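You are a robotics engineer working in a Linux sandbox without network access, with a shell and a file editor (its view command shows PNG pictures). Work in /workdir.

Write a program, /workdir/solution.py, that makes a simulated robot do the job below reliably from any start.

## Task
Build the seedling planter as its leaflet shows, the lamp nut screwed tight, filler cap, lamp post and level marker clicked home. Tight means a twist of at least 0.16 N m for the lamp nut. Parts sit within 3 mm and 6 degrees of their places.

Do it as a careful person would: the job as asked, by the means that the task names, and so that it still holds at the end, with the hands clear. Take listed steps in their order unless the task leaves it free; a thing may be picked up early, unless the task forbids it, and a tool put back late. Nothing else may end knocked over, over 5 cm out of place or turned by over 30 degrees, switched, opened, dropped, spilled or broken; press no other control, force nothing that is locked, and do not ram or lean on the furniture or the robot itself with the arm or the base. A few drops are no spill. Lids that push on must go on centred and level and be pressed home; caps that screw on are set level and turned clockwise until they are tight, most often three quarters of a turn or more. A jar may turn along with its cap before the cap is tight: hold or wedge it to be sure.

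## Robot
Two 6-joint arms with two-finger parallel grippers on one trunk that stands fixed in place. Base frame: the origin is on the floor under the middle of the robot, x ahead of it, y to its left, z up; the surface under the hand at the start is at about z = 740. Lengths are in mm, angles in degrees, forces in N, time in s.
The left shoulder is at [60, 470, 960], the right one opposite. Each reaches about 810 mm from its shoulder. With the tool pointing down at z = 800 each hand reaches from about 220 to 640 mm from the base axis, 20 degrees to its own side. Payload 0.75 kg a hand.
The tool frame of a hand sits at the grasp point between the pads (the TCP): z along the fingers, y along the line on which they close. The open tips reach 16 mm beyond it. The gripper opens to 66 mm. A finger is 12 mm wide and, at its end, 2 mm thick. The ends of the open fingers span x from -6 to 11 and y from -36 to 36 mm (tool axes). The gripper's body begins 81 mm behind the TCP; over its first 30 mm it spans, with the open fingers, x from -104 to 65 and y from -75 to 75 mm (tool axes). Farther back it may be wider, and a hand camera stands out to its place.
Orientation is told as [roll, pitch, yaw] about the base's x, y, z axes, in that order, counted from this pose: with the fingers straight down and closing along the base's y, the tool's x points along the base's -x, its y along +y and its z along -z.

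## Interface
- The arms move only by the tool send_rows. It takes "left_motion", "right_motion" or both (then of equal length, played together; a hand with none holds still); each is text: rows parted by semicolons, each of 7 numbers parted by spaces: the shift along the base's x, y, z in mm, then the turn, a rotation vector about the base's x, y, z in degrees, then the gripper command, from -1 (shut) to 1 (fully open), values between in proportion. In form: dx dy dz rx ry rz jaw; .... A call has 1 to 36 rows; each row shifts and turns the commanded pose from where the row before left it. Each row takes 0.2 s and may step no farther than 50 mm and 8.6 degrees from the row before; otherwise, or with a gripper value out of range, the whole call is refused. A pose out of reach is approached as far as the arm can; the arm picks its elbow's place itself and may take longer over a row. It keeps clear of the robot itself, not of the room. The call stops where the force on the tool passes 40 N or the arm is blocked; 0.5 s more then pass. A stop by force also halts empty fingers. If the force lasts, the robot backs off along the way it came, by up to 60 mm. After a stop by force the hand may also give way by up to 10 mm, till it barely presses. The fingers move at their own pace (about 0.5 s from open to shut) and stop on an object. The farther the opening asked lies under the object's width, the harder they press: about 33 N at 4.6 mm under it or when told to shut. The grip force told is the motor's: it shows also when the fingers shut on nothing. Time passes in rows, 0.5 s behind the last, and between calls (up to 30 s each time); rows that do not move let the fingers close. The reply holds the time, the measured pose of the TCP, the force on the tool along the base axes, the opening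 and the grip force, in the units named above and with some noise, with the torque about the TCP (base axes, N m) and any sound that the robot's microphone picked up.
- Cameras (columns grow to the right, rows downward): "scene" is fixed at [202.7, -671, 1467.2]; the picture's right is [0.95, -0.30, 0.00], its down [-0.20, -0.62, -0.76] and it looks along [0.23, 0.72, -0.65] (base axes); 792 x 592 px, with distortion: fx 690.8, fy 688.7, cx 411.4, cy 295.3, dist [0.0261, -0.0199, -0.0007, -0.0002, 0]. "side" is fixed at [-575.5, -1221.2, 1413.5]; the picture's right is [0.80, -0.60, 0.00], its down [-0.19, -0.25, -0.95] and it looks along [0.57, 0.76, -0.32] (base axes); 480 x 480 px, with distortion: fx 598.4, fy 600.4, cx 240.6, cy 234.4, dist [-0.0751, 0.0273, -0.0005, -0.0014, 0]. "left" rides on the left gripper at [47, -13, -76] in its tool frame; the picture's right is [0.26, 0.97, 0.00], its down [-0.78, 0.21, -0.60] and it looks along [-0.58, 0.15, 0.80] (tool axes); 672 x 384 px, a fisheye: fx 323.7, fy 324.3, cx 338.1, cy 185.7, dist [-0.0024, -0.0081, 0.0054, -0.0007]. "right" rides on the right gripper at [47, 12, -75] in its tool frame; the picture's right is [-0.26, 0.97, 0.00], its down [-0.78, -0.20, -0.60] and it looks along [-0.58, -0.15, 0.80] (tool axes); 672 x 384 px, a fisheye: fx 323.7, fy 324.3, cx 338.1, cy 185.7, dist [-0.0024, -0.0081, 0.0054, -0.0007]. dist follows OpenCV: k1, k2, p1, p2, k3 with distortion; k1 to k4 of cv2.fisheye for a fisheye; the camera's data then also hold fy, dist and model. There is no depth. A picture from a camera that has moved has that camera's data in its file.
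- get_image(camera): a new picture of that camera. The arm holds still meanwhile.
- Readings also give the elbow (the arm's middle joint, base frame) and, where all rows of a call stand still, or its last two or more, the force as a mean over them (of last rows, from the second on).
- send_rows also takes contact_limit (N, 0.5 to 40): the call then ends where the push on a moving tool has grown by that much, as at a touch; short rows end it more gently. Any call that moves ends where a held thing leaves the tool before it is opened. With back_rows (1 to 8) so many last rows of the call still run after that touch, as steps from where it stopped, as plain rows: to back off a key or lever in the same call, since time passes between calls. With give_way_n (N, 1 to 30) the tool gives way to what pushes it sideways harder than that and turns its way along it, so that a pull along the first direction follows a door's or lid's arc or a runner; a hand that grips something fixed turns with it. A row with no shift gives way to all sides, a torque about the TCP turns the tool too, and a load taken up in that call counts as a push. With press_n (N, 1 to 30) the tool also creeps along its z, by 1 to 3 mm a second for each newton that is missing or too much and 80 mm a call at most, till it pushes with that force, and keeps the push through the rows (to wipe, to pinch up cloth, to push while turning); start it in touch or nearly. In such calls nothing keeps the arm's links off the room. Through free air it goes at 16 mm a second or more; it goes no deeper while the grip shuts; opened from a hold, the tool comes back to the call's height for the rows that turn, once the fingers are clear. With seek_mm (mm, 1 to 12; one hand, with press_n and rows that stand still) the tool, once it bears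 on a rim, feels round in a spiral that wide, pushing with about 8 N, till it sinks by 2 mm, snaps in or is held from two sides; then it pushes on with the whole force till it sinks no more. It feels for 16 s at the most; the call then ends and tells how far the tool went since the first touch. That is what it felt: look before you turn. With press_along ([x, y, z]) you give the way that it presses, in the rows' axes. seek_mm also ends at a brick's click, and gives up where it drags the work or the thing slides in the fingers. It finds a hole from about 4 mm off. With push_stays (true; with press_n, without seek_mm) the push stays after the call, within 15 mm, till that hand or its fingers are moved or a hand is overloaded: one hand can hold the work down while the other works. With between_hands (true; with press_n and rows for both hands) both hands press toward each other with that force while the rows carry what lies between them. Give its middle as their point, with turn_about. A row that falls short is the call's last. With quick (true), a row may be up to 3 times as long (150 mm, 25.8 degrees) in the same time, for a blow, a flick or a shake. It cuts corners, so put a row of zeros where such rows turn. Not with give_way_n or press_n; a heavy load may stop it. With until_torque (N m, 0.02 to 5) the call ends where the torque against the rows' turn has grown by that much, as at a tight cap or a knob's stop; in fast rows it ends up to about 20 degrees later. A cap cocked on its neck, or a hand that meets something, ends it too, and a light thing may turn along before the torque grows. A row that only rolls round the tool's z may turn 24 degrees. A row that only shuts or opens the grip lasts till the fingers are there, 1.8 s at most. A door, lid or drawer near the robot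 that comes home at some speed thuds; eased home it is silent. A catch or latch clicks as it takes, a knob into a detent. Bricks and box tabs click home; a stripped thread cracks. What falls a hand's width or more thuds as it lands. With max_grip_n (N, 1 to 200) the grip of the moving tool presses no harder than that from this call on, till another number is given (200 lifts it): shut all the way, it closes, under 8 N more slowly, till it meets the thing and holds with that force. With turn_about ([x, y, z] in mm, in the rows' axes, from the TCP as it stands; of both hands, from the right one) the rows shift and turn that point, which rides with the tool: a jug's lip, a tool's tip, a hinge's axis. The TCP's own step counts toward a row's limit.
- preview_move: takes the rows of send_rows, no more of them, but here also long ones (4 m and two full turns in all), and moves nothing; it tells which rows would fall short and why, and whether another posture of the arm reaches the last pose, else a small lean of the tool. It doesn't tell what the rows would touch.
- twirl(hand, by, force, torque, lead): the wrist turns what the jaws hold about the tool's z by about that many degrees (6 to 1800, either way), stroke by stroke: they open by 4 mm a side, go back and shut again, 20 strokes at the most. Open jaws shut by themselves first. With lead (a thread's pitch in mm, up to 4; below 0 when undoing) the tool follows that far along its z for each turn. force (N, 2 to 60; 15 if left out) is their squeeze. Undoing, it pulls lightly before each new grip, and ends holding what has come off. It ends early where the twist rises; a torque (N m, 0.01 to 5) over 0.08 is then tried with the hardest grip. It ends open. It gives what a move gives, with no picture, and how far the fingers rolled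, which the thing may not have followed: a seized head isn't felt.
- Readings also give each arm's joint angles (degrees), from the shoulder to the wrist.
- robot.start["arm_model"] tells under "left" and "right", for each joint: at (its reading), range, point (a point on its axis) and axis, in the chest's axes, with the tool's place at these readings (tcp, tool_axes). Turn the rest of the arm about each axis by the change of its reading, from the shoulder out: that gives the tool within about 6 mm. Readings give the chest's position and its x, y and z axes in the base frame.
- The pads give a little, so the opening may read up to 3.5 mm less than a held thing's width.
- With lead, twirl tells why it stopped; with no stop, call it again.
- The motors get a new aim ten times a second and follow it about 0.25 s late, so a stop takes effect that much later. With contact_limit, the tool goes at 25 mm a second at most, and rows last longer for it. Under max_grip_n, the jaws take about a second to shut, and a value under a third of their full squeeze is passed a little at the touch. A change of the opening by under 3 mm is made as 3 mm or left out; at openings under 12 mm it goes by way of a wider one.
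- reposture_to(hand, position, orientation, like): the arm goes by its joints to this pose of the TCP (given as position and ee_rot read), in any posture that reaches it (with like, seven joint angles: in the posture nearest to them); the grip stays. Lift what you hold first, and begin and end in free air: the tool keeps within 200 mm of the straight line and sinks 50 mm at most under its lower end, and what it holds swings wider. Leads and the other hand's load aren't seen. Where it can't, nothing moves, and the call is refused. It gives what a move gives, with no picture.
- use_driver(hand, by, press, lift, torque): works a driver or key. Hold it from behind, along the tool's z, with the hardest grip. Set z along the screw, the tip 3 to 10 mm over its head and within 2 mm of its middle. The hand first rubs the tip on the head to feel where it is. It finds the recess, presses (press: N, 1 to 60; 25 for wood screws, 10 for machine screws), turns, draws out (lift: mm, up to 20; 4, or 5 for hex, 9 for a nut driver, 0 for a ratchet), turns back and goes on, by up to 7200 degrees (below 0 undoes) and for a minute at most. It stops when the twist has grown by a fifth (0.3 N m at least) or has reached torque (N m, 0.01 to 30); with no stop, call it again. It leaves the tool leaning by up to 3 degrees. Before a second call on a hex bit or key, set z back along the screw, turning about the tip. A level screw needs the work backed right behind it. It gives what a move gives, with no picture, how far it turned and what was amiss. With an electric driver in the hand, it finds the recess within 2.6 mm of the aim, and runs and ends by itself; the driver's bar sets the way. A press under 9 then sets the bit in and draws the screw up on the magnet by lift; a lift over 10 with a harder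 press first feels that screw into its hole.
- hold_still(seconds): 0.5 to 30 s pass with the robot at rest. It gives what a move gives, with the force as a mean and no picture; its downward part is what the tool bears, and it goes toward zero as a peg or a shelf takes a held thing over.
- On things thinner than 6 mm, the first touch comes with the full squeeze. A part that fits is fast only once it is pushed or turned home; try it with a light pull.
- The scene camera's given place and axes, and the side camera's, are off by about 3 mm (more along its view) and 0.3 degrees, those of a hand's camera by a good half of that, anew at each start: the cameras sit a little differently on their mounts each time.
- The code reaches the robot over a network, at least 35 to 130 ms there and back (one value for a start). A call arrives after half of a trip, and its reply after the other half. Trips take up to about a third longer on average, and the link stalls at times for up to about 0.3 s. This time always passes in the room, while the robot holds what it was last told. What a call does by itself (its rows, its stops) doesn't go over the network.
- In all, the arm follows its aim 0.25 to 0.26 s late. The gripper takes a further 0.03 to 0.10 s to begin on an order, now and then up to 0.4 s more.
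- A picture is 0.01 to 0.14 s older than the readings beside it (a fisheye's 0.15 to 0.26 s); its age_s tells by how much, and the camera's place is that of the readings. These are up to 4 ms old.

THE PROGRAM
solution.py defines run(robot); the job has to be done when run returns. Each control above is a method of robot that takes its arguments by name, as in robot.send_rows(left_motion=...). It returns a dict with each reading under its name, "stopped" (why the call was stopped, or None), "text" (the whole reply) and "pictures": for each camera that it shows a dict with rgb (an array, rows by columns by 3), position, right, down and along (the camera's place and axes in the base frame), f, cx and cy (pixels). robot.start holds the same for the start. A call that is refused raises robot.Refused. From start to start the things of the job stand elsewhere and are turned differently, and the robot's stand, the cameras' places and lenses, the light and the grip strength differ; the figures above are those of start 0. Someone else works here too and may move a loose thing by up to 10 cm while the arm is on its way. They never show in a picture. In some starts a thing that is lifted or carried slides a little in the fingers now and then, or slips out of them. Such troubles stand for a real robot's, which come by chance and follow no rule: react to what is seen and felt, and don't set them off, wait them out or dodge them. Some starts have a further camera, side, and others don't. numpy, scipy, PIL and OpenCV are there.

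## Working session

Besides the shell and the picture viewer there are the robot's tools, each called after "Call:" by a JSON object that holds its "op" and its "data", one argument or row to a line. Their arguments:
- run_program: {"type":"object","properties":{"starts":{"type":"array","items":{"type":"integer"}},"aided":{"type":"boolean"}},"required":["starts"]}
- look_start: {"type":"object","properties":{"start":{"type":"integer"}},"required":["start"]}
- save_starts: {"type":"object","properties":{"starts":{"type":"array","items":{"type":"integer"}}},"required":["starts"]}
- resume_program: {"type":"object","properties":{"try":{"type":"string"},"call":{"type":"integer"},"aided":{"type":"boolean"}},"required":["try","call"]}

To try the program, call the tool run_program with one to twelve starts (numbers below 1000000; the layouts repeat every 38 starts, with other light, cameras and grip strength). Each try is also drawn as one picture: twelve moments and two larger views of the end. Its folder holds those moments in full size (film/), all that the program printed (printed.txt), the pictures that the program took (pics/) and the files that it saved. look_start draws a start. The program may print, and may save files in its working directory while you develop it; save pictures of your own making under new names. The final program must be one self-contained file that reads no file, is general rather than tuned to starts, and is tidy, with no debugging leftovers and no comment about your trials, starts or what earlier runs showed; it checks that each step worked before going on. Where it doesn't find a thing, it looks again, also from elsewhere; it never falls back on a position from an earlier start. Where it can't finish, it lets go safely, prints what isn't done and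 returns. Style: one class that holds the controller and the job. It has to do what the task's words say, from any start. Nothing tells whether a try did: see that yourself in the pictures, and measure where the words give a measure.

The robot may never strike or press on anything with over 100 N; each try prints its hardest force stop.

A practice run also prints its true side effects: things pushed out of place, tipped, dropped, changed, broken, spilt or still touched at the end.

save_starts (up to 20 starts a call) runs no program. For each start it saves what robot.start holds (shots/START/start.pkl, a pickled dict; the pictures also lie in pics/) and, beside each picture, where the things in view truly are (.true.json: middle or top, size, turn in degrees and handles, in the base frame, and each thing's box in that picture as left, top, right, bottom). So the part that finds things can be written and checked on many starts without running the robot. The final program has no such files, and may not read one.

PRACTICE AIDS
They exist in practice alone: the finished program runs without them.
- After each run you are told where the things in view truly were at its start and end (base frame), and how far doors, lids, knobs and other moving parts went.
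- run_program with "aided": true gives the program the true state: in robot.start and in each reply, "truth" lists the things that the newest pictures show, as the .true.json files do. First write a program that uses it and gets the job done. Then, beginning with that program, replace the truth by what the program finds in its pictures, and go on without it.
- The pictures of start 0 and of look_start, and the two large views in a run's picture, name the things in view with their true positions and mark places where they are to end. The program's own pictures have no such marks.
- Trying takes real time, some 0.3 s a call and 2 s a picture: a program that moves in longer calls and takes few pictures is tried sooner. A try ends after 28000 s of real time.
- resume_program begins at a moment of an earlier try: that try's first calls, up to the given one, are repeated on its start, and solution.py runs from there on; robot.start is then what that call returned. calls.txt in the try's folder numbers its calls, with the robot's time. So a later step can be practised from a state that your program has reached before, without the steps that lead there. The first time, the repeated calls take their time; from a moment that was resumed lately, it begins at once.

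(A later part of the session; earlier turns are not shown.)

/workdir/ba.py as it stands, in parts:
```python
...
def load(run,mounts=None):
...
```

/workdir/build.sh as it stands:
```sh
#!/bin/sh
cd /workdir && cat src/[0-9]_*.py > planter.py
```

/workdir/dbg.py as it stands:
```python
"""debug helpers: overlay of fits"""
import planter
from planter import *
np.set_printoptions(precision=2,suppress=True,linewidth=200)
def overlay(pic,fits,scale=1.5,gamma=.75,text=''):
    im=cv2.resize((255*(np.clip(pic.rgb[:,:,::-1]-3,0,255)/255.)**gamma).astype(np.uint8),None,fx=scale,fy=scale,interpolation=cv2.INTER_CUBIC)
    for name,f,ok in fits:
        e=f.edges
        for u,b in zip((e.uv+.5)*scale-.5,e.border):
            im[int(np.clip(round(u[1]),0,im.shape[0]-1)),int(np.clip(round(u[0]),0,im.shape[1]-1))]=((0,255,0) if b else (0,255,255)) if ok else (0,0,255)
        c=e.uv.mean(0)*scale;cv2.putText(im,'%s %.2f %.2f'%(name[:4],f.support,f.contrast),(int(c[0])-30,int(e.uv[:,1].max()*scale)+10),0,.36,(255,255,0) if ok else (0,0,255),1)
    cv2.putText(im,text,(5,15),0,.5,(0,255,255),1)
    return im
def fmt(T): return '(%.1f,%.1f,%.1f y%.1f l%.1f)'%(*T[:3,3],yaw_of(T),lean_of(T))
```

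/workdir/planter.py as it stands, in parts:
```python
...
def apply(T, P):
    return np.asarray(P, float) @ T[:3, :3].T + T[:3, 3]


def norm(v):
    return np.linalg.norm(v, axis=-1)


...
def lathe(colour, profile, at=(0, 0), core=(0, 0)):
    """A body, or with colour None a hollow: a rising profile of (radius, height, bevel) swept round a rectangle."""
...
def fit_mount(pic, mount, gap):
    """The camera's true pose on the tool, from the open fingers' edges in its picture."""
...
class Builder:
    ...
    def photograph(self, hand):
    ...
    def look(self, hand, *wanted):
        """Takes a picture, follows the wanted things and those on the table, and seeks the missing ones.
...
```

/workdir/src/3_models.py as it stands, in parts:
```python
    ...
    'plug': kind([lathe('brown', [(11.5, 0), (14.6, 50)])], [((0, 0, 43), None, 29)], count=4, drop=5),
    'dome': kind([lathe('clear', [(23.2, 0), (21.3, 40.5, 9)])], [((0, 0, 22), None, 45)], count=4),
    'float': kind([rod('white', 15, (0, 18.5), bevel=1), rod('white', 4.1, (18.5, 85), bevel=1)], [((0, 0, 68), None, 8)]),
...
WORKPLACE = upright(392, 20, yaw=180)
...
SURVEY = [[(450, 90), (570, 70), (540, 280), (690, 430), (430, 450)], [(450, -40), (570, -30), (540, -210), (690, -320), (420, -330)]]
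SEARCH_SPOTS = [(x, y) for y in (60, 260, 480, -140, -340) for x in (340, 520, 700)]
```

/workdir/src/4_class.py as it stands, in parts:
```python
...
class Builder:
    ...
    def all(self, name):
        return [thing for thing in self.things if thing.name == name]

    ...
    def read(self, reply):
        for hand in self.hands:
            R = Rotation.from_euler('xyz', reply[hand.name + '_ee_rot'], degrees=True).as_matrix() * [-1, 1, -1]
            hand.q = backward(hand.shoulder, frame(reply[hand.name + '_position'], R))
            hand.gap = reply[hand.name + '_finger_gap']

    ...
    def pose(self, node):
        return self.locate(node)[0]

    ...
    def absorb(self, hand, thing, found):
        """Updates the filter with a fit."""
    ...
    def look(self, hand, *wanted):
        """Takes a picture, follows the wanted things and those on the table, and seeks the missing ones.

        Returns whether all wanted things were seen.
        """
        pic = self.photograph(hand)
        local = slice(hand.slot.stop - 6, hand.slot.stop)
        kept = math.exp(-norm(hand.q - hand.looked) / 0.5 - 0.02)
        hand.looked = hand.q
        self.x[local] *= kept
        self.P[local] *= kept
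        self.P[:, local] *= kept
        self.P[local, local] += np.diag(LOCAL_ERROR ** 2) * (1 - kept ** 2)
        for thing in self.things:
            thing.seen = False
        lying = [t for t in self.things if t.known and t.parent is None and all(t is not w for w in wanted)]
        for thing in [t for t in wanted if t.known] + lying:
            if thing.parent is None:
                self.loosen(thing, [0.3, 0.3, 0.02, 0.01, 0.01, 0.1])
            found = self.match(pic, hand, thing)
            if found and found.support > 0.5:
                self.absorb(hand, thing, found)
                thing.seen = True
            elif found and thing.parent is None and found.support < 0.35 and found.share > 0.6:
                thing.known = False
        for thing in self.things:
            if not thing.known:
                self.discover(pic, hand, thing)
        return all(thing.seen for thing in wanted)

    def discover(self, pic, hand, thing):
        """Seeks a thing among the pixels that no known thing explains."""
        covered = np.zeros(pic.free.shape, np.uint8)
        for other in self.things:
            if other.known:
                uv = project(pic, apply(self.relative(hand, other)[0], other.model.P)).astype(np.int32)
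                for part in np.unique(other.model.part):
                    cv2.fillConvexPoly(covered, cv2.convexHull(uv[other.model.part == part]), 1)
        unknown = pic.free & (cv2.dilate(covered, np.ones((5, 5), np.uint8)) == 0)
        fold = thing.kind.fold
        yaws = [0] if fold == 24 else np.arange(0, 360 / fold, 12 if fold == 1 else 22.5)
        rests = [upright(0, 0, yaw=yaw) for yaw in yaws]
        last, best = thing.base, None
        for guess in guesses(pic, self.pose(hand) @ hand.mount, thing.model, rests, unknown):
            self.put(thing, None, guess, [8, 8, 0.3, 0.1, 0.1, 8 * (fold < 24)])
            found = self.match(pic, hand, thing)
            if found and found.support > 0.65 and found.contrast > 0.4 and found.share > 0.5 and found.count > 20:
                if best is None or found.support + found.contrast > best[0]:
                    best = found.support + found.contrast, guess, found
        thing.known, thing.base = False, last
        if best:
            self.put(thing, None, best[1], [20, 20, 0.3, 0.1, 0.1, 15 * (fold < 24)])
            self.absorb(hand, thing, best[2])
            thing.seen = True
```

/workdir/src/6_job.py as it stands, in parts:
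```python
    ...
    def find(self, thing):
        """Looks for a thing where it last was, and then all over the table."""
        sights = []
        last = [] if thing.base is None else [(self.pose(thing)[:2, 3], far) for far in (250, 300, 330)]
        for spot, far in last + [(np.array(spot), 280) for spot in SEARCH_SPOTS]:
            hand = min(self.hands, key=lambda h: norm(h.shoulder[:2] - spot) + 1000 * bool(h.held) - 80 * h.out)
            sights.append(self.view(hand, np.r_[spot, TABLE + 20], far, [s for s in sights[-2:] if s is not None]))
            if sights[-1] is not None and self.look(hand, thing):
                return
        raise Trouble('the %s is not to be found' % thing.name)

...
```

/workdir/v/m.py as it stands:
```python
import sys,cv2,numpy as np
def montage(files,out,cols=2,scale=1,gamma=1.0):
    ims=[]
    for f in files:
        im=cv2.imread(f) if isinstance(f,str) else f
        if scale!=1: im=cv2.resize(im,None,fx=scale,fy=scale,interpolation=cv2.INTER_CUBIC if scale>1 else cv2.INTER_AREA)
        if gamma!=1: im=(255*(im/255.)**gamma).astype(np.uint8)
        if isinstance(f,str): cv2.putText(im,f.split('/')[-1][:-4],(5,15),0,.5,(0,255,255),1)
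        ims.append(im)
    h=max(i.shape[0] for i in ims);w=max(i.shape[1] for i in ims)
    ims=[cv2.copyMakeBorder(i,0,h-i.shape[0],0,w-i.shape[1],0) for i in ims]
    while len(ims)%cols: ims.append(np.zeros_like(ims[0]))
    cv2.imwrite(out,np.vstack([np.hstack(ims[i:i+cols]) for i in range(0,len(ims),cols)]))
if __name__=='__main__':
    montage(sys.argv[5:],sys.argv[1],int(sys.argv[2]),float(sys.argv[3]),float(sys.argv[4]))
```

View /workdir/v/a.png

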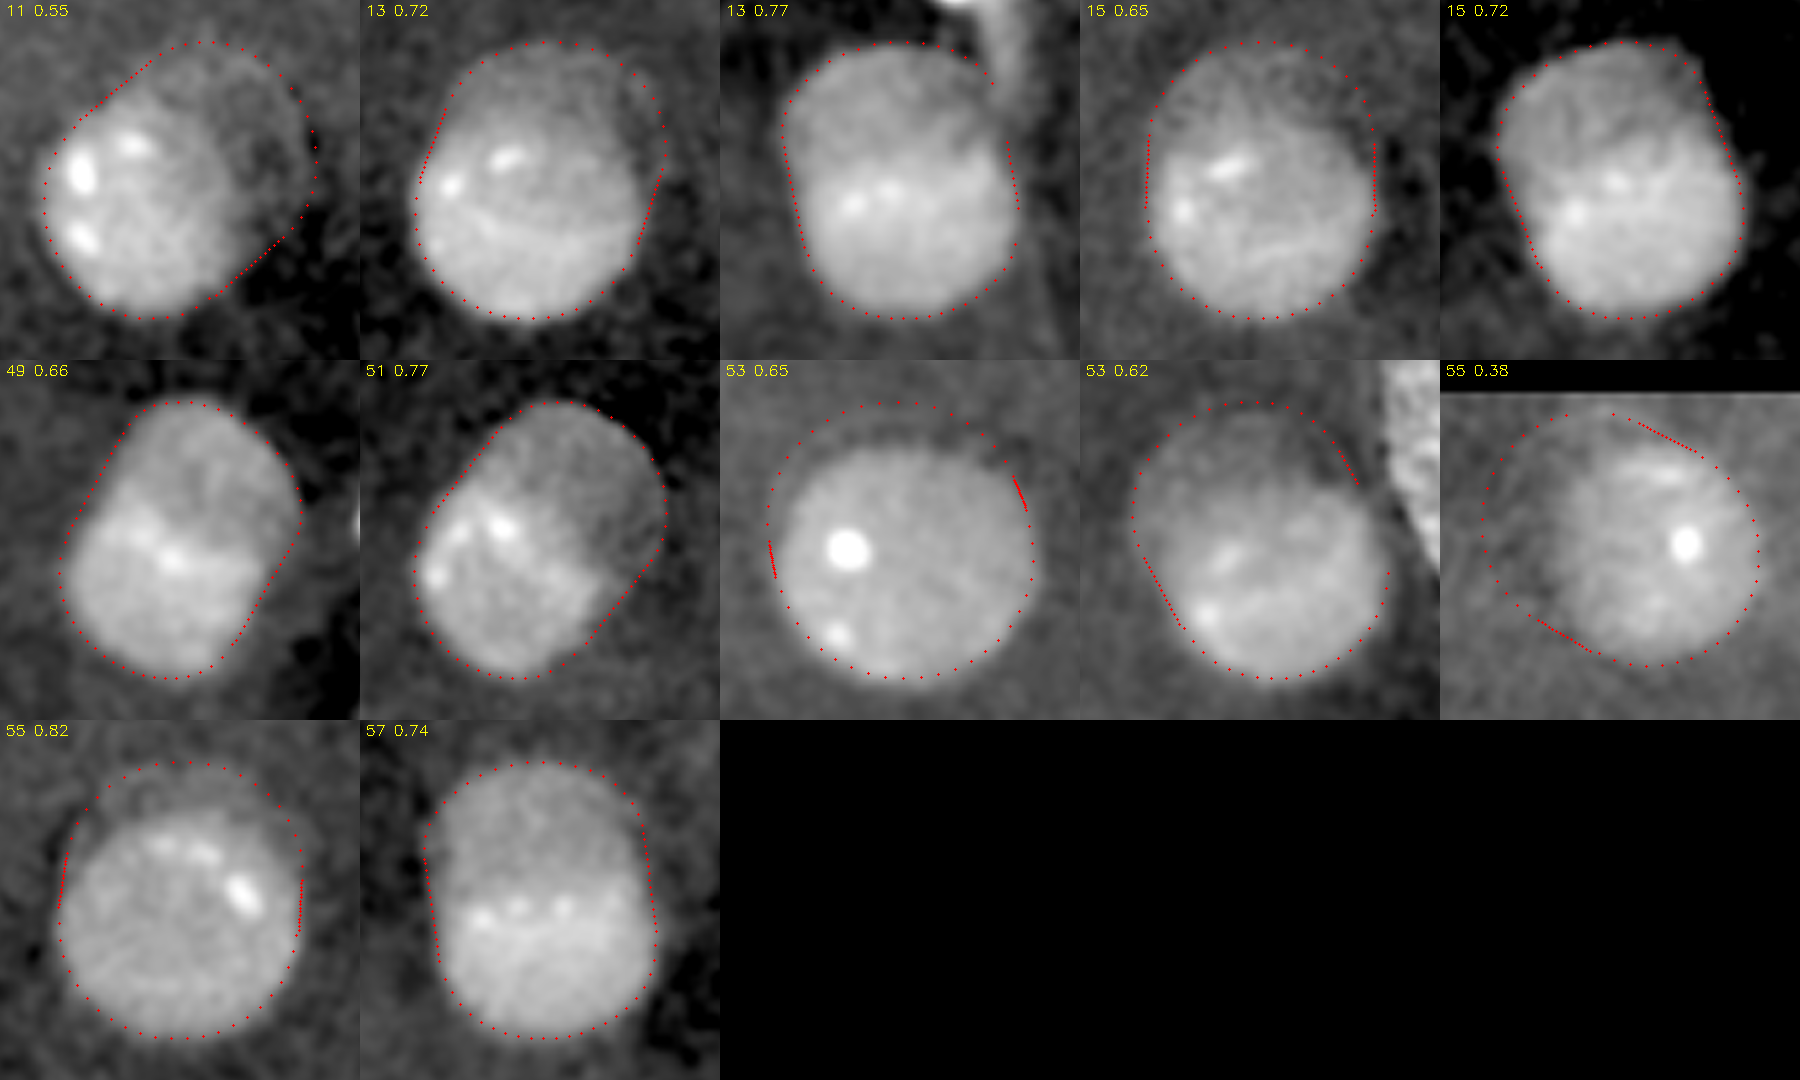

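```bash
cd /workdir && python - <<'E'
import pickle,numpy as np
L=pickle.load(open('runs/007_start1/log.pkl','rb'))
for nm in('get_image','send_rows'):
    d=[l['dt'] for l in L if l['name']==nm];print(nm,len(d),np.mean(d),np.max(d),np.sum(d))
print([(len(list(l['kw'].values())[0].split(';')),round(l['dt'],1)) for l in L if l['name']=='send_rows'])
print(L[4]['r']['text'])
print(L[4]['r'].keys())
E
tail -30 runs/007_start1/printed.txt | cut -c1-300
```

```text
get_image 29 1.7124949323719945 2.545167922973633 49.66235303878784
send_rows 28 3.142478449004037 6.45150089263916 87.98939657211304
[(12, 2.7), (9, 2.5), (8, 1.9), (10, 2.3), (9, 2.2), (11, 2.4), (11, 2.3), (14, 3.5), (8, 2.0), (10, 2.3), (11, 2.4), (11, 2.4), (15, 3.1), (14, 2.6), (12, 2.3), (15, 3.1), (22, 3.8), (14, 2.9), (17, 3.1), (27, 4.5), (14, 3.3), (14, 3.3), (22, 5.3), (14, 3.3), (14, 3.3), (17, 4.5), (27, 6.5), (14, 4.0)]
time_s: 6.8
left_position: [293.3, 423.0, 994.1]
left_ee_rot: [-0.6, -2.7, 0.7]
left_contact_force: [10.9, -3.5, 3.9]
left_ft_torque: [0.16, 0.34, 0.0]
left_finger_gap: 65.9
left_grip_force: 0.0
left_joint angles: [11.3, -23.3, 0.0, 125.9, 0.1, 74.7, 11.9]
left_elbow: [-3.2, 483.0, 1259.1]
right_position: [337.8, -105.4, 1044.3]
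right_ee_rot: [-0.5, 0.5, 0.0]
right_contact_force: [-1.3, -0.2, -1.7]
right_ft_torque: [-0.04, -0.04, -0.04]
right_finger_gap: 65.9
right_grip_force: 0.0
right_joint angles: [52.7, 20.7, 0.0, 64.6, 0.1, 95.4, 52.6]
right_elbow: [158.1, -341.1, 1220.0]
left joints allow a turn about the tool's z of: [180.0, -160.0]
chest position: [-0.1, -0.2, 960.2]
chest axes: [[1.0, 0.0, 0.0], [0.0, 1.0, 0.0], [0.0, 0.0, 1.0]]
dict_keys(['stopped', 'text', 'time_s', 'left_position', 'left_ee_rot', 'left_contact_force', 'left_ft_torque', 'left_finger_gap', 'left_grip_force', 'left_joint angles', 'left_elbow', 'right_position', 'right_ee_rot', 'right_contact_force', 'right_ft_torque', 'right_finger_gap', 'right_grip_force', 'right_joint angles', 'right_elbow', "left joints allow a turn about the tool's z of", 'chest position', 'chest axes', 'truth'])
#45    drive l 12 mv [-22.8 -46.1  48.4   9.5   9.8 -45.8] err [ 0.35 -2.1   1.25  0.47 -0.37  0.23] tcp [-5.   4.1  2.1] 
#46    drive r 20 mv [  12.3   36.8  -34.9   13.8    0.4 -111.4] err [-0.08  2.47 -1.28 -0.31  2.05  0.5 ] tcp [ -0.5  -1.5 -11.8] 
#47  look r !dome[0.58/0.44/26] d=
#48    drive r 12 mv [ -0.3  -5.8   6.   -4.9 -17.4  59. ] err [-0.24  0.35  0.74  0.74 -1.11 -1.41] tcp [ 0.5  0.1 -5.8] 
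#49  look r !dome[0.65/0.77/74] d=
#50    drive r 12 mv [ 13.   32.4 -54.4 -19.6  21.7  78.4] err [ 0.28 -1.9   3.07 -0.84 -3.13  0.66] tcp [0.8 1.1 4.3] 
#51  look r !dome[0.59/0.55/74] d=
#52    drive r 15 mv [  3.9 -45.6  62.2   9.6  -2.6  83. ] err [ 1.13  0.31 -1.64 -1.52  1.05  1.52] tcp [2.1 3.9 6.6] 
#53  look r !dome[0.61/0.53/66] d=
#54    drive r 25 mv [ -35.2   23.7  -30.7    1.5    7.3 -195.6] err [-1.09  1.67 -2.82  2.3   2.76 -1.47] tcp [ 2.6 -0.6  1.3] 
#55  look r !dome[0.30/0.47/74] d= LOST dome
#56    drive r 12 mv [  2.2   0.6   6.5   1.5 -23.3  61.4] err [-0.51 -0.4   2.    0.48 -1.48 -1.43] tcp [-3.3 -3.8 -7. ] 
#57  look r !dome[0.68/0.73/74] d=
Traceback (most recent call last):
  File "/workdir/devrun.py", line 66, in guard
    try: f()
         ~^^
  File "solution.py", line 6, in f
    b.survey();b.show();b.checkpoint('survey')
    ~~~~~~~~^^
  File "/workdir/planter.py", line 1151, in survey
    self.find(thing)
    ~~~~~~~~~^^^^^^^
  File "/workdir/planter.py", line 1059, in find
    raise Trouble('the %s is not to be found' % thing.name)
planter.Trouble: the dome is not to be found
#57 CHECKPOINT end t=111 real 149
trough(549.6,37.4,739.9 y-98.9 l0.1); deck(542.2,278.1,740.3 y4.8 l0.1); head(527.4,-290.7,740.4 y179.6 l0.1); post(679.4,-298.5,739.8 y-0.6 l0.1); pump(390.9,162.4,740.0 y65.8 l0.1); pot(336.2,300.3,740.2 y0.0 l0.0); pot(590.4,397.9,739.7 y-0.0 l0.1); pot(483.4,404.9,740.0 y0.0 l0.0); pot(771.1,362
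left off [ 0.01 -0.07  0.18 -0.    2.51  0.68] sag [ 0.    0.01  0.01  0.07 -0.08  0.  ] shift [ 4.82 -0.94  1.4 ] lag [[-0.45, 0.37, -0.03, 0.64, -0.53, -0.55], [0.11, 0.76, 0.81, 0.06, 0.22, 0.08]]
right off [ 0.06  0.5  -0.23 -0.75  1.82 -1.84] sag [ 0.   -0.01 -0.01  0.03 -0.11  0.  ] shift [-2.11 -1.38  3.37] lag [[0.55, -0.77, 0.34, -1.68, -1.39, 1.11], [0.15, 0.66, 0.15, 0.23, 0.09, 0.25]]
```

```bash
cd /workdir && python - <<'E'
s=open('src/4_class.py').read()
s=s.replace("""            if found and found.support > 0.5:
                self.absorb(hand, thing, found)
                thing.seen = True
            elif found and thing.parent is None and found.support < 0.35 and found.share > 0.6:
""","""            if found and found.support + max(found.contrast, 0) / 2 > 0.6:
                self.absorb(hand, thing, found)
                thing.seen = True
            elif found and thing.parent is None and found.support + found.contrast / 2 < 0.45 and found.share > 0.6:
""")
s=s.replace("""found and found.support > 0.65 and found.contrast > 0.4 and found.share > 0.5 and found.count > 20:""",
"""found and found.support + found.contrast / 2 > 0.85 and found.contrast > 0.4 and found.share > 0.5 and found.count > 20:""")
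open('src/4_class.py','w').write(s)
s=open('src/6_job.py').read()
s=s.replace("""        for spot, far in last + [(np.array(spot), 280) for spot in SEARCH_SPOTS]:
""","""        kin = [self.pose(t)[:2, 3] for t in self.all(thing.name) if t.base is not None] or [WORKPLACE[:2, 3]]
        for spot, far in last + [(spot, 280) for spot in SEARCH_SPOTS[norm(SEARCH_SPOTS - np.mean(kin, 0)).argsort()]]:
""")
open('src/6_job.py','w').write(s)
s=open('src/3_models.py').read()
s=s.replace("SEARCH_SPOTS = [(x, y) for y in (60, 260, 480, -140, -340) for x in (340, 520, 700)]","SEARCH_SPOTS = np.array([(x, y) for y in (60, 260, 480, -140, -340) for x in (340, 520, 700)])")
s=s.replace("lathe('clear', [(23.2, 0), (21.3, 40.5, 9)])","lathe('clear', [(23, 0), (21.6, 41, 8.5)])")
open('src/3_models.py','w').write(s)
E
./build.sh; python -c "import planter"
```

```text
(no output)
```

Call:
{"op": "run_program", "data": {
  "starts": [1],
  "aided": true
}}

```text
start 1: the program ran to its end; ended at 112 s after 58 calls; force stops 0; side effects: none; picture: runs/008_start1/film.png
truly, at the start (base frame, mm): planter trough middle [574.0, 36.0, 771.0], turned -99.0 degrees; water pump middle [397.0, 163.0, 765.0], turned -114.0 degrees; level float middle [413.0, 79.0, 782.0], turned -77.0 degrees; planter deck middle [548.0, 278.0, 757.0], turned 5.0 degrees; net pot middle [342.0, 301.0, 760.0], turned -106.0 degrees; seedling plug middle [372.0, 385.0, 770.0], turned -111.0 degrees; grow dome middle [338.0, -269.0, 760.0], turned -130.0 degrees; net pot middle [489.0, 405.0, 760.0], turned -110.0 degrees; seedling plug middle [528.0, 489.0, 770.0], turned -38.0 degrees; grow dome middle [416.0, -371.0, 760.0], turned -126.0 degrees; net pot middle [596.0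, 399.0, 760.0], turned -66.0 degrees; seedling plug middle [607.0, 509.0, 770.0], turned -2.0 degrees; grow dome middle [567.0, -377.0, 760.0], turned -73.0 degrees; net pot middle [777.0, 364.0, 760.0], turned -95.0 degrees; seedling plug middle [694.0, 472.0, 770.0], turned 53.0 degrees; grow dome middle [752.0, -351.0, 760.0], turned -87.0 degrees
truly, at the end (base frame, mm): planter trough middle [574.0, 36.0, 771.0], turned -99.0 degrees; water pump middle [397.0, 163.0, 765.0], turned -114.0 degrees; level float middle [413.0, 79.0, 782.0], turned -77.0 degrees; planter deck middle [548.0, 278.0, 757.0], turned 5.0 degrees; net pot middle [342.0, 301.0, 760.0], turned -106.0 degrees; seedling plug middle [372.0, 385.0, 770.0], turned -111.0 degrees; grow dome middle [338.0, -269.0, 760.0], turned -130.0 degrees; net pot middle [489.0, 405.0, 760.0], turned -110.0 degrees; seedling plug middle [528.0, 489.0, 770.0], turned -38.0 degrees; grow dome middle [416.0, -371.0, 760.0], turned -126.0 degrees; net pot middle [596.0, 399.0, 760.0], turned -66.0 degrees; seedling plug middle [607.0, 509.0, 770.0], turned -2.0 degrees; grow dome middle [567.0, -377.0, 760.0], turned -73.0 degrees; net pot middle [777.0, 364.0, 760.0], turned -95.0 degrees; seedling plug middle [694.0, 472.0, 770.0], turned 53.0 degrees; grow dome middle [752.0, -351.0, 760.0], turned -87.0 degrees
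] 
#46  look l !dome[] d=
#47    drive l 17 mv [ 48.9 -12.2  18.8  -0.1  -6.4 148.8] err [ 0.05  0.    0.15 -0.12  0.07  0.1 ] tcp [-0.8  0.2 -0.8] 
#48  look l !dome[] d=
#49    drive l 10 mv [  1.    7.6  -4.8  -1.1 -17.9 -38.6] err [-0.03 -0.17 -0.05 -0.15 -0.16 -0.03] tcp [ 0.5 -0.9  2.1] 
#50  look l !dome[] d=
#51    drive l 15 mv [ -35.1  -23.8   27.1    1.3   12.  -115.6] err [ 0.11 -0.02  0.06  0.12  0.04  0.16] tcp [ 0.6  1.  -0.1] 
#52  look l !dome[] d=
#53    drive l 15 mv [ 45.1  33.2 -49.4  -0.1  16.2 -34.8] err [-0.1  -0.24  0.37 -0.16 -0.34  0.08] tcp [-0.3 -1.5  0.2] 
#54  look l !dome[] d=
#55    drive l 22 mv [  8.9 -15.4  32.1  -0.6 -31.5 148.9] err [-0.03  0.23 -0.2   0.13  0.15 -0.37] tcp [ 0.4  0.2 -0.9] 
#56  look l !dome[] d=
#57    drive l 12 mv [ 17.5 -35.6  35.9   0.7  14.5  77.6] err [ 0.14 -0.32  0.12  0.12 -0.02  0.1 ] tcp [-1.   0.8  0.9] 
#58  look l !dome[] d=
Traceback (most recent call last):
  File "/workdir/devrun.py", line 66, in guard
    try: f()
         ~^^
  File "solution.py", line 6, in f
    b.survey();b.show();b.checkpoint('survey')
    ~~~~~~~~^^
  File "/workdir/planter.py", line 1177, in survey
    self.find(thing)
    ~~~~~~~~~^^^^^^^
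  File "/workdir/planter.py", line 1085, in find
    raise Trouble('the %s is not to be found' % thing.name)
planter.Trouble: the dome is not to be found
#58 CHECKPOINT end t=112 real 139
trough(549.8,36.7,739.9 y-98.9 l0.0); deck(542.0,277.8,740.1 y4.8 l0.1); head(527.0,-290.2,740.4 y179.8 l0.1); post(679.1,-298.8,739.8 y-0.6 l0.2); pump(390.3,162.2,740.0 y66.1 l0.1); pot(336.1,300.4,740.0 y-0.0 l0.0); pot(590.6,398.3,739.6 y-0.0 l0.1); pot(483.4,405.1,739.9 y-0.0 l0.0); pot(770.7,362.2,739.7 y-0.0 l0.0); plug(366.8,385.2,740.2 y-0.0 l0.0); plug(601.7,508.1,740.2 y-0.0 l0.1); plug(688.4,470.4,740.1 y-0.0 l0.0); plug(522.9,488.5,740.2 y0.0 l0.0); dome(408.6,-373.9,740.0 y-0.0 l0.0); dome(744.3,-354.7,739.9 y-0.0 l0.0); dome(559.2,-379.9,740.0 y-0.0 l0.0); float(407.0,77.3,739.9 y0.0 l0.1); cap(400.0,11.1,740.1 y0.0 l0.0); nut(391.3,-146.0,740.0 y0.0 l0.0); marker(438.1,-119.8,740.2 y-0.0 l0.0)
left off [-0.01  0.2   0.03 -0.    2.43  0.66] sag [ 0.    0.    0.01 -0.09 -0.03  0.  ] shift [ 3.94 -0.5   2.58] lag [-0.08 -0.18 -0.03 -0.64 -0.27 -0.3   0.16  1.13  0.35  0.06  0.21  0.22]
right off [ 0.07  0.52 -0.22 -0.81  1.86 -1.85] sag [ 0.   -0.01 -0.01  0.02 -0.14  0.  ] shift [-2.2  -0.95  3.24] lag [-0.08 -0.14 -0.08 -0.62 -0.24 -0.3   0.11  0.91  0.38  0.11  0.13  0.15]
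```

```bash
cd /workdir && cut -c1-200 runs/008_start1/printed.txt | head -48; python v/m.py v/a.png 2 0.9 1 runs/008_start1/ov/{004,015,029,031}.jpg
```

```text
#2  look l  +deck +head +pump +pot +pot +plug +float +cap +nut +marker
#4  look r  +post +dome
#5    drive l 10 mv [ 28.9 -30.4  46.1   0.2 -18.9  28. ] err [-0.03  0.29 -0.23  0.37  0.35 -0.09] tcp [ 0.2  1.1 -0.1] 
#6    drive r 7 mv [ -0.1  16.1 -10.5   0.6  -8.4   1.6] err [-0.01  0.53 -0.49 -0.04  0.51  0.16] tcp [ 0.1 -0.2 -2.4] 
#7  look r  +trough LOST head
#8    drive r 6 mv [  2.2  -1.4  -1.2 -12.2  -6.6   2.6] err [-0.01 -0.07  0.06 -0.05 -0.04  0.02] tcp [ 0.1 -0.2  0.4] 
#9  look r  +head
#10    drive r 8 mv [-21.1  -7.4  15.5  12.3   0.6  -1.6] err [-0.11 -0.11  0.52  0.16 -0.08 -0.46] tcp [-1.3 -1.3 -1.8] 
#11  look r  +dome
#12    drive r 7 mv [ -7.3  -3.5   2.3 -11.3  -9.2  -4.6] err [-0.06  0.15 -0.15 -0.16 -0.23 -0.12] tcp [ 1.7 -0.3 -0.3] 
#13  look r  +dome
#14    drive r 9 mv [  4.5 -24.2  37.7  11.4  -3.   22.5] err [ 0.28 -0.24  0.1  -0.09 -0.13  0.22] tcp [-0.8  1.2  0.9] 
#15  look r 
#16    drive r 9 mv [-19.3 -22.5  17.8   0.2   4.9 -59.4] err [ 0.01 -0.25  0.34 -0.01 -0.5   0.05] tcp [-0.   0.  -0.7] 
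#17    drive l 12 mv [-32.2  46.  -50.1  -0.3   3.8   8.2] err [-0.02 -0.03  0.4  -0.24 -0.7   0.01] tcp [-0.2 -1.2 -1.8] 
#18  look l  +pot +plug +plug
#19    drive l 6 mv [  7.9  -7.2   7.9  -1.  -15.5   8.2] err [ 0.06  0.23 -0.13 -0.27  0.29  0.26] tcp [-0.4 -0.1 -1.5] 
#20  look l  +pot
#21    drive l 8 mv [15.5  1.4  0.7  1.4 12.6 -5.1] err [-0.05  0.33  0.21  0.05 -0.04 -0.2 ] tcp [-0.9  0.1 -3.7] 
#22  look l  +plug
#23    drive l 9 mv [ 17.6  28.1 -48.4  -0.1  19.8  -2.2] err [ 0.02 -0.89  0.5  -0.17 -0.37  0.06] tcp [-0.2 -0.4  6.2] 
#24  look l 
#25    drive l 9 mv [  1.8 -35.   57.7  -0.1  -6.9   1.7] err [ 0.03 -0.02  0.27  0.01 -0.44  0.02] tcp [ 0.2  0.2 -1.4] 
#26  look l 
#27    drive l 7 mv [-10.6 -32.9  31.1   0.3 -12.9 -10.6] err [ 0.11  0.03 -0.02 -0.06 -0.09  0.16] tcp [ 0.4  0.2 -0. ] 
#28    drive r 8 mv [  6.   30.  -33.8  -0.    4.1   5.9] err [-0.18  0.02  0.2   0.18 -0.04 -0.01] tcp [-0.5 -0.8 -1.2] 
#29  look r !dome[0.75/0.79/40] d=
#30    drive r 10 mv [-17.9  21.9 -26.4   9.9  -6.9 -60.1] err [ 0.02  0.02 -0.18  0.01 -0.15  0.06] tcp [1.2 0.2 1. ] 
#31  look r !dome[0.73/0.70/74] d=
#32    drive r 17 mv [ 13.7 -27.7  33.7 -10.2   5.6 -84.2] err [ 0.1  -0.12  0.28 -0.21 -0.2   0.03] tcp [-0.6 -0.2 -0.7] 
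#33  look r !dome[0.61/0.64/74] d=
#34    drive r 10 mv [  2.   34.5 -45.4  15.1   9.5  41.5] err [-0.   -0.03 -0.16 -0.18  0.28 -0.09] tcp [-0.2 -0.7  0.9] 
#35  look r !dome[] d=
#36    drive r 12 mv [  6.    3.2  -5.4  -9.9 -10.6  66.3] err [-0.07  0.   -0.08  0.16 -0.25 -0.18] tcp [1.1 0.2 0.8] 
#37  look r !dome[0.74/0.69/74] d=
#38    drive r 22 mv [  21.4   -9.6    9.7   -5.    14.4 -118.1] err [-0.01  0.14  0.13 -0.02 -0.    0.1 ] tcp [-0.1 -0.4 -1.9] 
#39  look r !dome[0.74/0.58/43] d=
#40    drive r 27 mv [-31.2 -51.8  66.6   0.  -15.2 148.8] err [-0.2  -0.56  0.1   0.13 -0.22 -0.31] tcp [ 0.1 -0.4  1.8] 
#41    drive l 12 mv [-29.5  36.8 -34.8   0.2 -16.7  10.2] err [-0.18  0.3  -0.14  0.39  0.13 -0.52] tcp [-0.  -0.5 -1.7] 
#42  look l !dome[] d=
#43    drive l 10 mv [-12.6  14.9 -19.5  26.3   3.4 -61.4] err [ 0.12 -0.3   0.03 -0.28 -0.04  0.37] tcp [0.2 0.4 2.4] 
#44  look l !dome[] d=
#45    drive l 11 mv [-12.    0.4 -11.3 -26.8  27.3 -43.1] err [-0.04  0.31 -0.13  0.17 -0.37  0.12] tcp [ 1.  -1.6 -2. ] 
#46  look l !dome[] d=
#47    drive l 17 mv [ 48.9 -12.2  18.8  -0.1  -6.4 148.8] err [ 0.05  0.    0.15 -0.12  0.07  0.1 ] tcp [-0.8  0.2 -0.8] 
#48  look l !dome[] d=
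#49    drive l 10 mv [  1.    7.6  -4.8  -1.1 -17.9 -38.6] err [-0.03 -0.17 -0.05 -0.15 -0.16 -0.03] tcp [ 0.5 -0.9  2.1] 
#50  look l !dome[] d=
```

View /workdir/v/a.png

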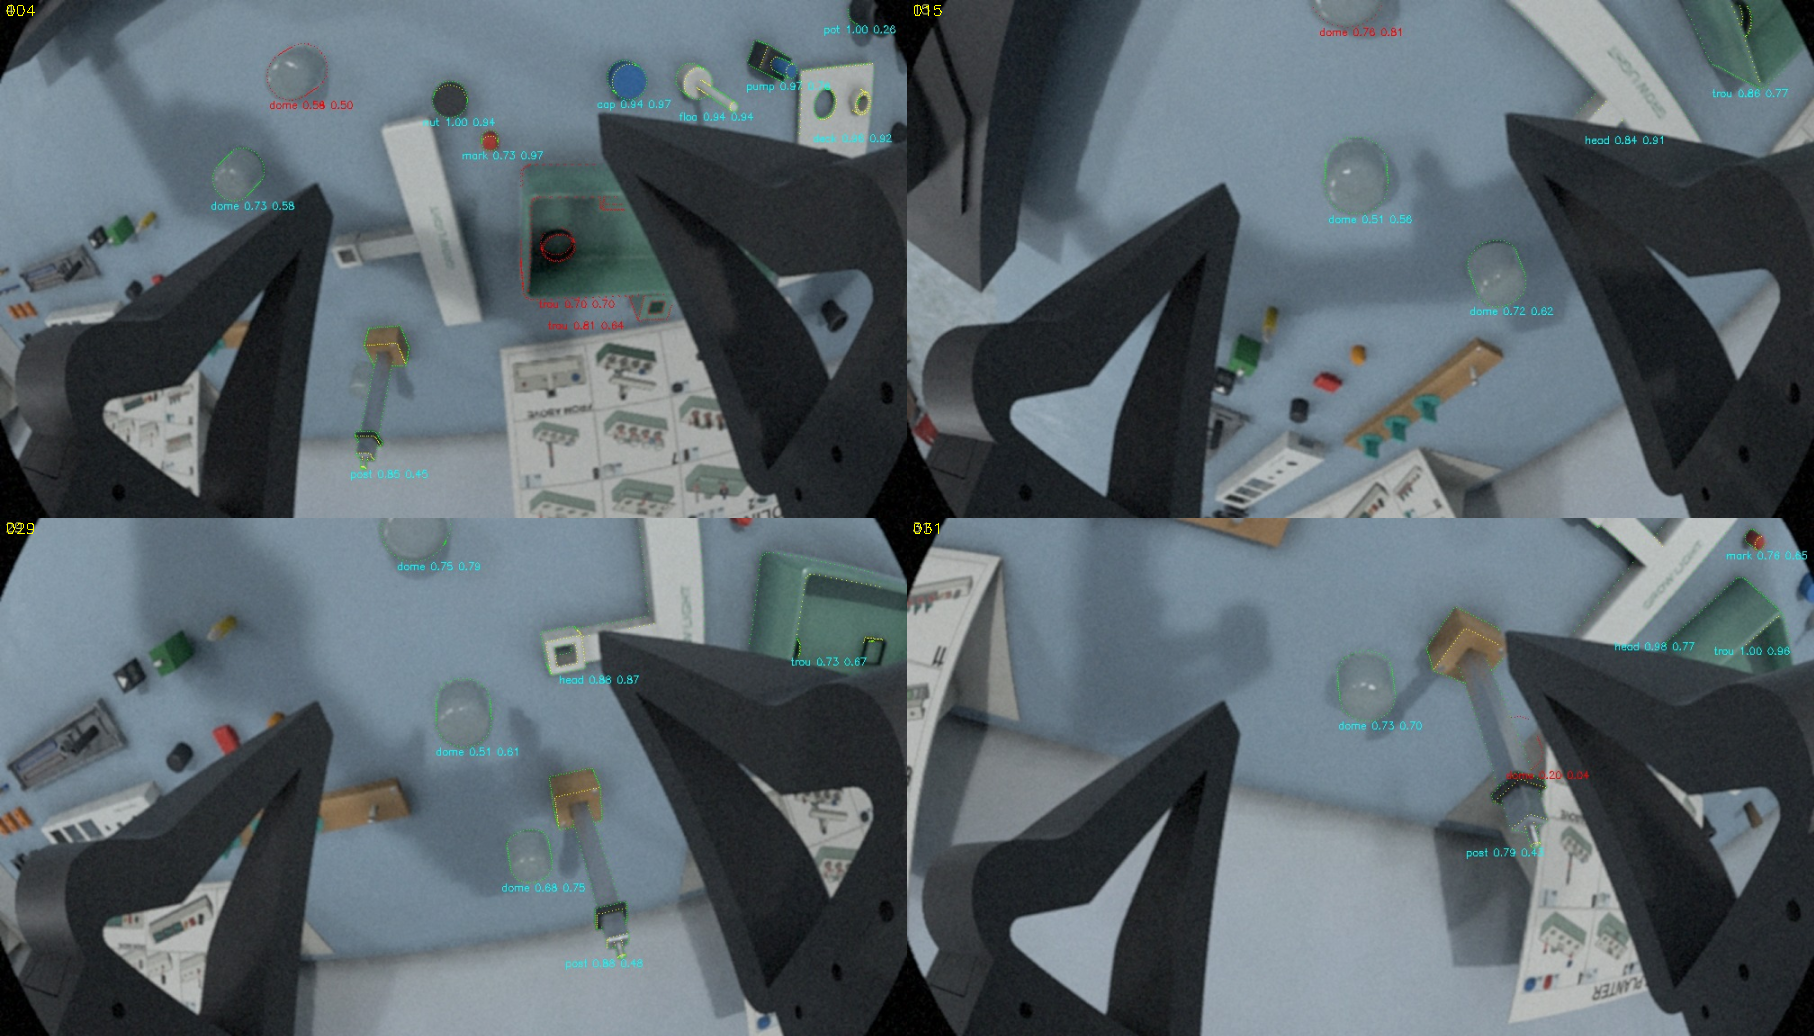

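```bash
cd /workdir && cat v/t4.py; cat v/t3.py; ls shots/3 shots/3/pics 2>/dev/null; python - <<'E'
import pickle
L=pickle.load(open('/workdir/v/layouts.pkl','rb'));print(type(L),len(L));print(L[1] if not isinstance(L,dict) else L[list(L)[1]])
E
```

```text
import sys;sys.path.insert(0,'/workdir')
exec(open('v/t2.py').read().split('for i,l in enumerate(seq)')[0])
import v.m as M
out=[]
want={27:'dome',28:'dome',29:'dome',30:'dome',31:'dome',36:'dome',20:'nut',21:'nut',19:'nut',10:'float',11:'float',9:'float'}
for i,l in enumerate(seq[:37]):
    r.pic=l['pic'];b.read(l['r']);b.look(H[l['h']])
    if i in want:
        fs=[e for e in b.fits if e[0]==want[i]]
        if not fs: continue
        e=max(fs,key=lambda e:np.ptp(e[1].edges.uv,axis=0).prod());c=(e[1].edges.uv.min(0)+e[1].edges.uv.max(0))/2;h=np.ptp(e[1].edges.uv,axis=0).max()*.65;k=180/h
        im=cv2.warpAffine(np.clip((b.pic.rgb[:,:,::-1]-30)*1.6,0,255).astype(np.uint8),np.array([[k,0,180-k*c[0]],[0,k,180-k*c[1]]]),(360,360),flags=cv2.INTER_CUBIC)
        for u in (e[1].edges.uv-c)*k+180: cv2.circle(im,(int(u[0]),int(u[1])),1,(0,0,255),-1)
        out.append(im)
M.montage(out,'v/a.png',4)
import sys;sys.path.insert(0,'/workdir')
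from dbg import *
import pickle
log=pickle.load(open('runs/006_start1/log.pkl','rb'))
seq=[dict(h=h,pic=log[0]['r']['pictures'][h],r=log[0]['r']) for h in MOUNTS]+[l for l in log if l['tag']=='pic' and l['h'] in MOUNTS]
for i,l in enumerate(seq):
    h=l['h'];d=l['r'];p=l['pic']
    T=frame(d[h+'_position'],Rotation.from_euler('xyz',d[h+'_ee_rot'],degrees=True).as_matrix()*[-1,1,-1])
    u,_,v=np.linalg.svd(np.array([p['right'],p['down'],p['along']],float).T);C=frame(p['position'],u@v)
    e=difference(T@MOUNTS[h],C);e[3:]/=DEGREE
    if i%3==0 or i>34: print(i,h,e,p.get('age_s'),d[h+'_joint angles'])
print(p['position'],p['right'],d['text'])
shots/3:
pics
start.pkl

shots/3/pics:
000_left.json
000_left.png
000_left.true.json
000_right.json
000_right.png
000_right.true.json
000_scene.json
000_scene.png
000_scene.true.json
000_side.json
000_side.png
000_side.true.json
<class 'dict'> 38
[{'name': 'planter trough', 'centre': [574.0, 36.0, 771.0], 'size': [290.0, 156.0, 62.0], 'yaw': -99.0, 'tilt': 0, 'foot_top_z': [740.0, 802.0], 'box': [69, 58, 283, 226]}, {'name': 'water pump', 'centre': [397.0, 163.0, 765.0], 'size': [34.0, 26.0, 50.0], 'yaw': -114.0, 'tilt': 0, 'foot_top_z': [740.0, 790.0], 'box': [255, 25, 295, 63]}, {'name': 'level float', 'centre': [413.0, 79.0, 782.0], 'size': [30.0, 30.0, 85.0], 'yaw': -77.0, 'tilt': 0, 'foot_top_z': [740.0, 825.0], 'box': [180, 33, 221, 66]}, {'name': 'planter deck', 'centre': [548.0, 278.0, 757.0], 'size': [290.0, 118.0, 34.0], 'yaw': 5.0, 'tilt': 0, 'foot_top_z': [740.0, 774.0], 'box': [290, 60, 407, 244]}, {'name': 'net pot', 'centre': [342.0, 301.0, 760.0], 'size': [41.0, 41.0, 41.0], 'yaw': -106.0, 'tilt': 0, 'foot_top_z': [740.0, 781.0], 'box': [386, 11, 425, 49]}, {'name': 'seedling plug', 'centre': [372.0, 385.0, 770.0], 'size':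 [29.0, 29.0, 61.0], 'yaw': -111.0, 'tilt': 0, 'foot_top_z': [740.0, 801.0], 'box': [442, 59, 478, 91]}, {'name': 'grow dome', 'centre': [338.0, -269.0, 760.0], 'size': [47.0, 47.0, 41.0], 'yaw': -130.0, 'tilt': 0, 'foot_top_z': [740.0, 781.0], 'box': [-1, -40, 45, 21]}, {'name': 'net pot', 'centre': [489.0, 405.0, 760.0], 'size': [41.0, 41.0, 41.0], 'yaw': -110.0, 'tilt': 0, 'foot_top_z': [740.0, 781.0], 'box': [424, 138, 440, 172]}, {'name': 'seedling plug', 'centre': [528.0, 489.0, 770.0], 'size': [29.0, 29.0, 61.0], 'yaw': -38.0, 'tilt': 0, 'foot_top_z': [740.0, 801.0]}, {'name': 'grow dome', 'centre': [416.0, -371.0, 760.0], 'size': [47.0, 47.0, 41.0], 'yaw': -126.0, 'tilt': 0, 'foot_top_z': [740.0, 781.0], 'box': [-11, 27, 3, 55]}, {'name': 'net pot', 'centre': [596.0, 399.0, 760.0], 'size': [41.0, 41.0, 41.0], 'yaw': -66.0, 'tilt': 0, 'foot_top_z': [740.0, 781.0], 'box': [395, 197, 423, 231]}, {'name': 'seedling plug', 'centre': [607.0, 509.0, 770.0], 'size': [29.0, 29.0, 61.0], 'yaw': -2.0, 'tilt': 0, 'foot_top_z': [740.0, 801.0]}, {'name': 'grow dome', 'centre': [567.0, -377.0, 760.0], 'size': [47.0, 47.0, 41.0], 'yaw': -73.0, 'tilt': 0, 'foot_top_z': [740.0, 781.0]}, {'name': 'net pot', 'centre': [777.0, 364.0, 760.0], 'size': [41.0, 41.0, 41.0], 'yaw': -95.0, 'tilt': 0, 'foot_top_z': [740.0, 781.0], 'box': [344, 269, 366, 297]}, {'name': 'seedling plug', 'centre': [694.0, 472.0, 770.0], 'size': [29.0, 29.0, 61.0], 'yaw': 53.0, 'tilt': 0, 'foot_top_z': [740.0, 801.0], 'box': [414, 247, 436, 280]}, {'name': 'grow dome', 'centre': [752.0, -351.0, 760.0], 'size': [47.0, 47.0, 41.0], 'yaw': -87.0, 'tilt': 0, 'foot_top_z': [740.0, 781.0]}]
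```

```bash
cd /workdir && cat > v/t7.py <<'E'
import sys;sys.path.insert(0,'/workdir')
from dbg import *
import pickle,time
L=pickle.load(open('v/layouts.pkl','rb'))
NAME={'trough':'planter trough','pump':'water pump','float':'level float','deck':'planter deck','pot':'net pot','plug':'seedling plug','dome':'grow dome'}
class R:
    def __init__(s,st): s.start=st
    def get_image(s,camera): return {'pictures':{camera:s.start['pictures'][camera]}}
rows=[]
class B(Builder):
    def match(s,pic,h,t):
        f=super().match(pic,h,t)
        if f and s.disc:
            T=s.pose(h)@h.mount@f.pose;c=apply(T,t.model.middle)
            d=min([norm(c[:2]-np.array(e['centre'][:2])) for e in L[s.k] if e['name']==NAME.get(t.name)] or [-1])
            rows.append((s.k,h.name,t.name,f.support,f.contrast,f.share,f.count,d,*c[:2]))
        return f
    def discover(s,*a): s.disc=True;super().discover(*a);s.disc=False
for k in range(38):
    b=B(R(pickle.load(open('shots/%d/start.pkl'%k,'rb'))));b.k=k;b.disc=False
    for h in b.hands:
        h.mount=fit_mount(b.photograph(h),h.mount,h.gap);b.look(h)
    print(k,' '.join(t.name for t in b.things if t.known),flush=True)
pickle.dump(rows,open('v/t7.pkl','wb'))
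E
time python v/t7.py; cat > v/t8.py <<'E'
import pickle,numpy as np
rows=pickle.load(open('/workdir/v/t7.pkl','rb'))
for n in('trough','deck','pump','float','pot','plug','dome'):
    R=[r for r in rows if r[2]==n and r[5]>.5 and r[6]>20]
    t=sorted(r[3]+r[4]/2 for r in R if r[7]<45);f=sorted([r for r in R if r[7]>=45],key=lambda r:-r[3]-r[4]/2)
    print(n,len(t),'true pct',np.percentile(t,[0,5,10,25,50]).round(2) if t else '','false',[(r[0],r[1][0],round(r[3],2),round(r[4],2),int(r[7]),int(r[8]),int(r[9])) for r in f[:5]])
E
python v/t8.py | sed 's/np.float[0-9]*//g'
```

```text
0 trough deck head post pump pot pot plug dome dome float cap nut marker
1 trough deck head post pump pot pot plug dome float cap nut marker
2 trough deck head post pump pot pot plug dome float cap nut marker
3 trough deck head post pump plug float nut marker
4 trough deck head post pump plug float cap nut marker
5 deck head post pump pot pot pot plug plug float cap nut marker
6 trough deck head post pump plug float cap nut marker
7 trough deck head pump pot plug plug cap nut marker
8 trough deck head post pump pot plug dome float cap nut marker
9 trough deck head post pump pot float cap nut marker
10 trough deck head pump pot plug dome float cap nut
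11 trough deck head pump plug float cap nut marker
12 trough deck head post pump pot dome float cap nut marker
13 trough deck head pump pot plug dome float cap nut marker
14 deck head post pump pot pot pot plug plug plug float cap nut marker
15 trough deck head post pump pot pot plug float cap marker
16 trough deck head post pump pot plug dome float cap marker
17 trough deck head post pump pot plug dome float cap nut marker
18 trough deck head pump pot plug dome float cap nut marker
19 trough deck head post pump pot plug float cap nut marker
20 trough deck head post pump pot plug float nut marker
21 trough deck head post pot pot pot plug plug dome marker
22 deck head post pump pot dome float cap nut marker
23 trough deck head post pump pot plug plug dome float cap nut marker
24 deck head post pump pot pot plug plug dome dome float cap nut marker
25 trough deck head post pump pot pot plug plug dome float cap nut marker
26 deck head post pump pot pot plug dome float cap nut marker
27 trough deck head post pump pot pot plug dome float cap marker
28 deck head post pump pot pot plug dome dome float cap nut marker
29 trough deck head pump pot plug plug float nut marker
30 trough deck head post pump pot pot plug plug dome cap nut marker
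31 trough deck head post pump pot pot plug float cap marker
32 trough deck head post pump dome dome float cap nut marker
33 deck head post pump pot pot plug plug float cap nut marker
34 trough deck head post pump pot plug dome float cap marker
35 trough deck head post pump pot plug plug dome cap nut marker
36 trough deck head post pump pot pot plug plug float cap nut marker
37 trough deck head post pump pot pot plug float cap nut marker
trough 43 true pct [0.16 0.3  0.44 0.88 1.14] false [(27, 'l', (0.61), (0.58), 46, 524, 63), (2, 'l', (0.6), (0.53), 45, 540, 63), (28, 'l', (0.42), (0.28), 87, 499, 93), (33, 'l', (0.35), (0.31), 90, 483, 99), (37, 'l', (0.3), (0.18), 106, 513, 147)]
deck 57 true pct [0.89 0.91 0.94 0.97 1.39] false [(21, 'l', (0.66), (0.66), 60, 522, 240), (18, 'l', (0.68), (0.61), 46, 539, 250), (6, 'l', (0.67), (0.61), 47, 524, 254), (19, 'l', (0.67), (0.59), 47, 535, 219), (11, 'l', (0.68), (0.56), 45, 551, 239)]
pump 56 true pct [0.49 0.66 0.82 0.97 1.33] false [(22, 'l', (0.51), (0.5), 286, 590, 391), (16, 'l', (0.45), (0.56), 205, 407, 392), (15, 'l', (0.47), (0.41), 320, 367, 422), (19, 'l', (0.48), (0.36), 296, 446, -150), (35, 'l', (0.46), (0.4), 292, 404, 423)]
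float 34 true pct [1.1  1.11 1.14 1.2  1.26] false [(22, 'l', (0.46), (0.32), 334, 741, 195)]
pot 74 true pct [0.32 1.11 1.22 1.33 1.42] false [(27, 'r', (0.67), (0.58), 717, 442, -301), (7, 'r', (0.56), (0.43), 526, 443, -212), (7, 'r', (0.56), (0.43), 526, 443, -212), (7, 'r', (0.56), (0.43), 526, 443, -212), (26, 'r', (0.51), (0.49), 688, 408, -283)]
plug 65 true pct [1.04 1.04 1.06 1.18 1.25] false [(18, 'r', (0.38), (0.35), 680, 664, -281), (18, 'r', (0.38), (0.35), 680, 664, -281), (18, 'r', (0.38), (0.35), 680, 664, -281), (11, 'r', (0.35), (0.36), 747, 664, -277), (11, 'r', (0.35), (0.36), 747, 664, -277)]
dome 119 true pct [0.59 0.63 0.63 0.73 0.81] false [(31, 'l', (0.41), (0.1), 426, 442, 65), (31, 'l', (0.41), (0.1), 426, 442, 65), (31, 'l', (0.41), (0.1), 426, 442, 65), (31, 'l', (0.41), (0.1), 426, 442, 65), (25, 'l', (0.31), (0.03), 398, 441, 86)]
real	1m46.532s
user	2m23.622s
sys	0m1.128s
```

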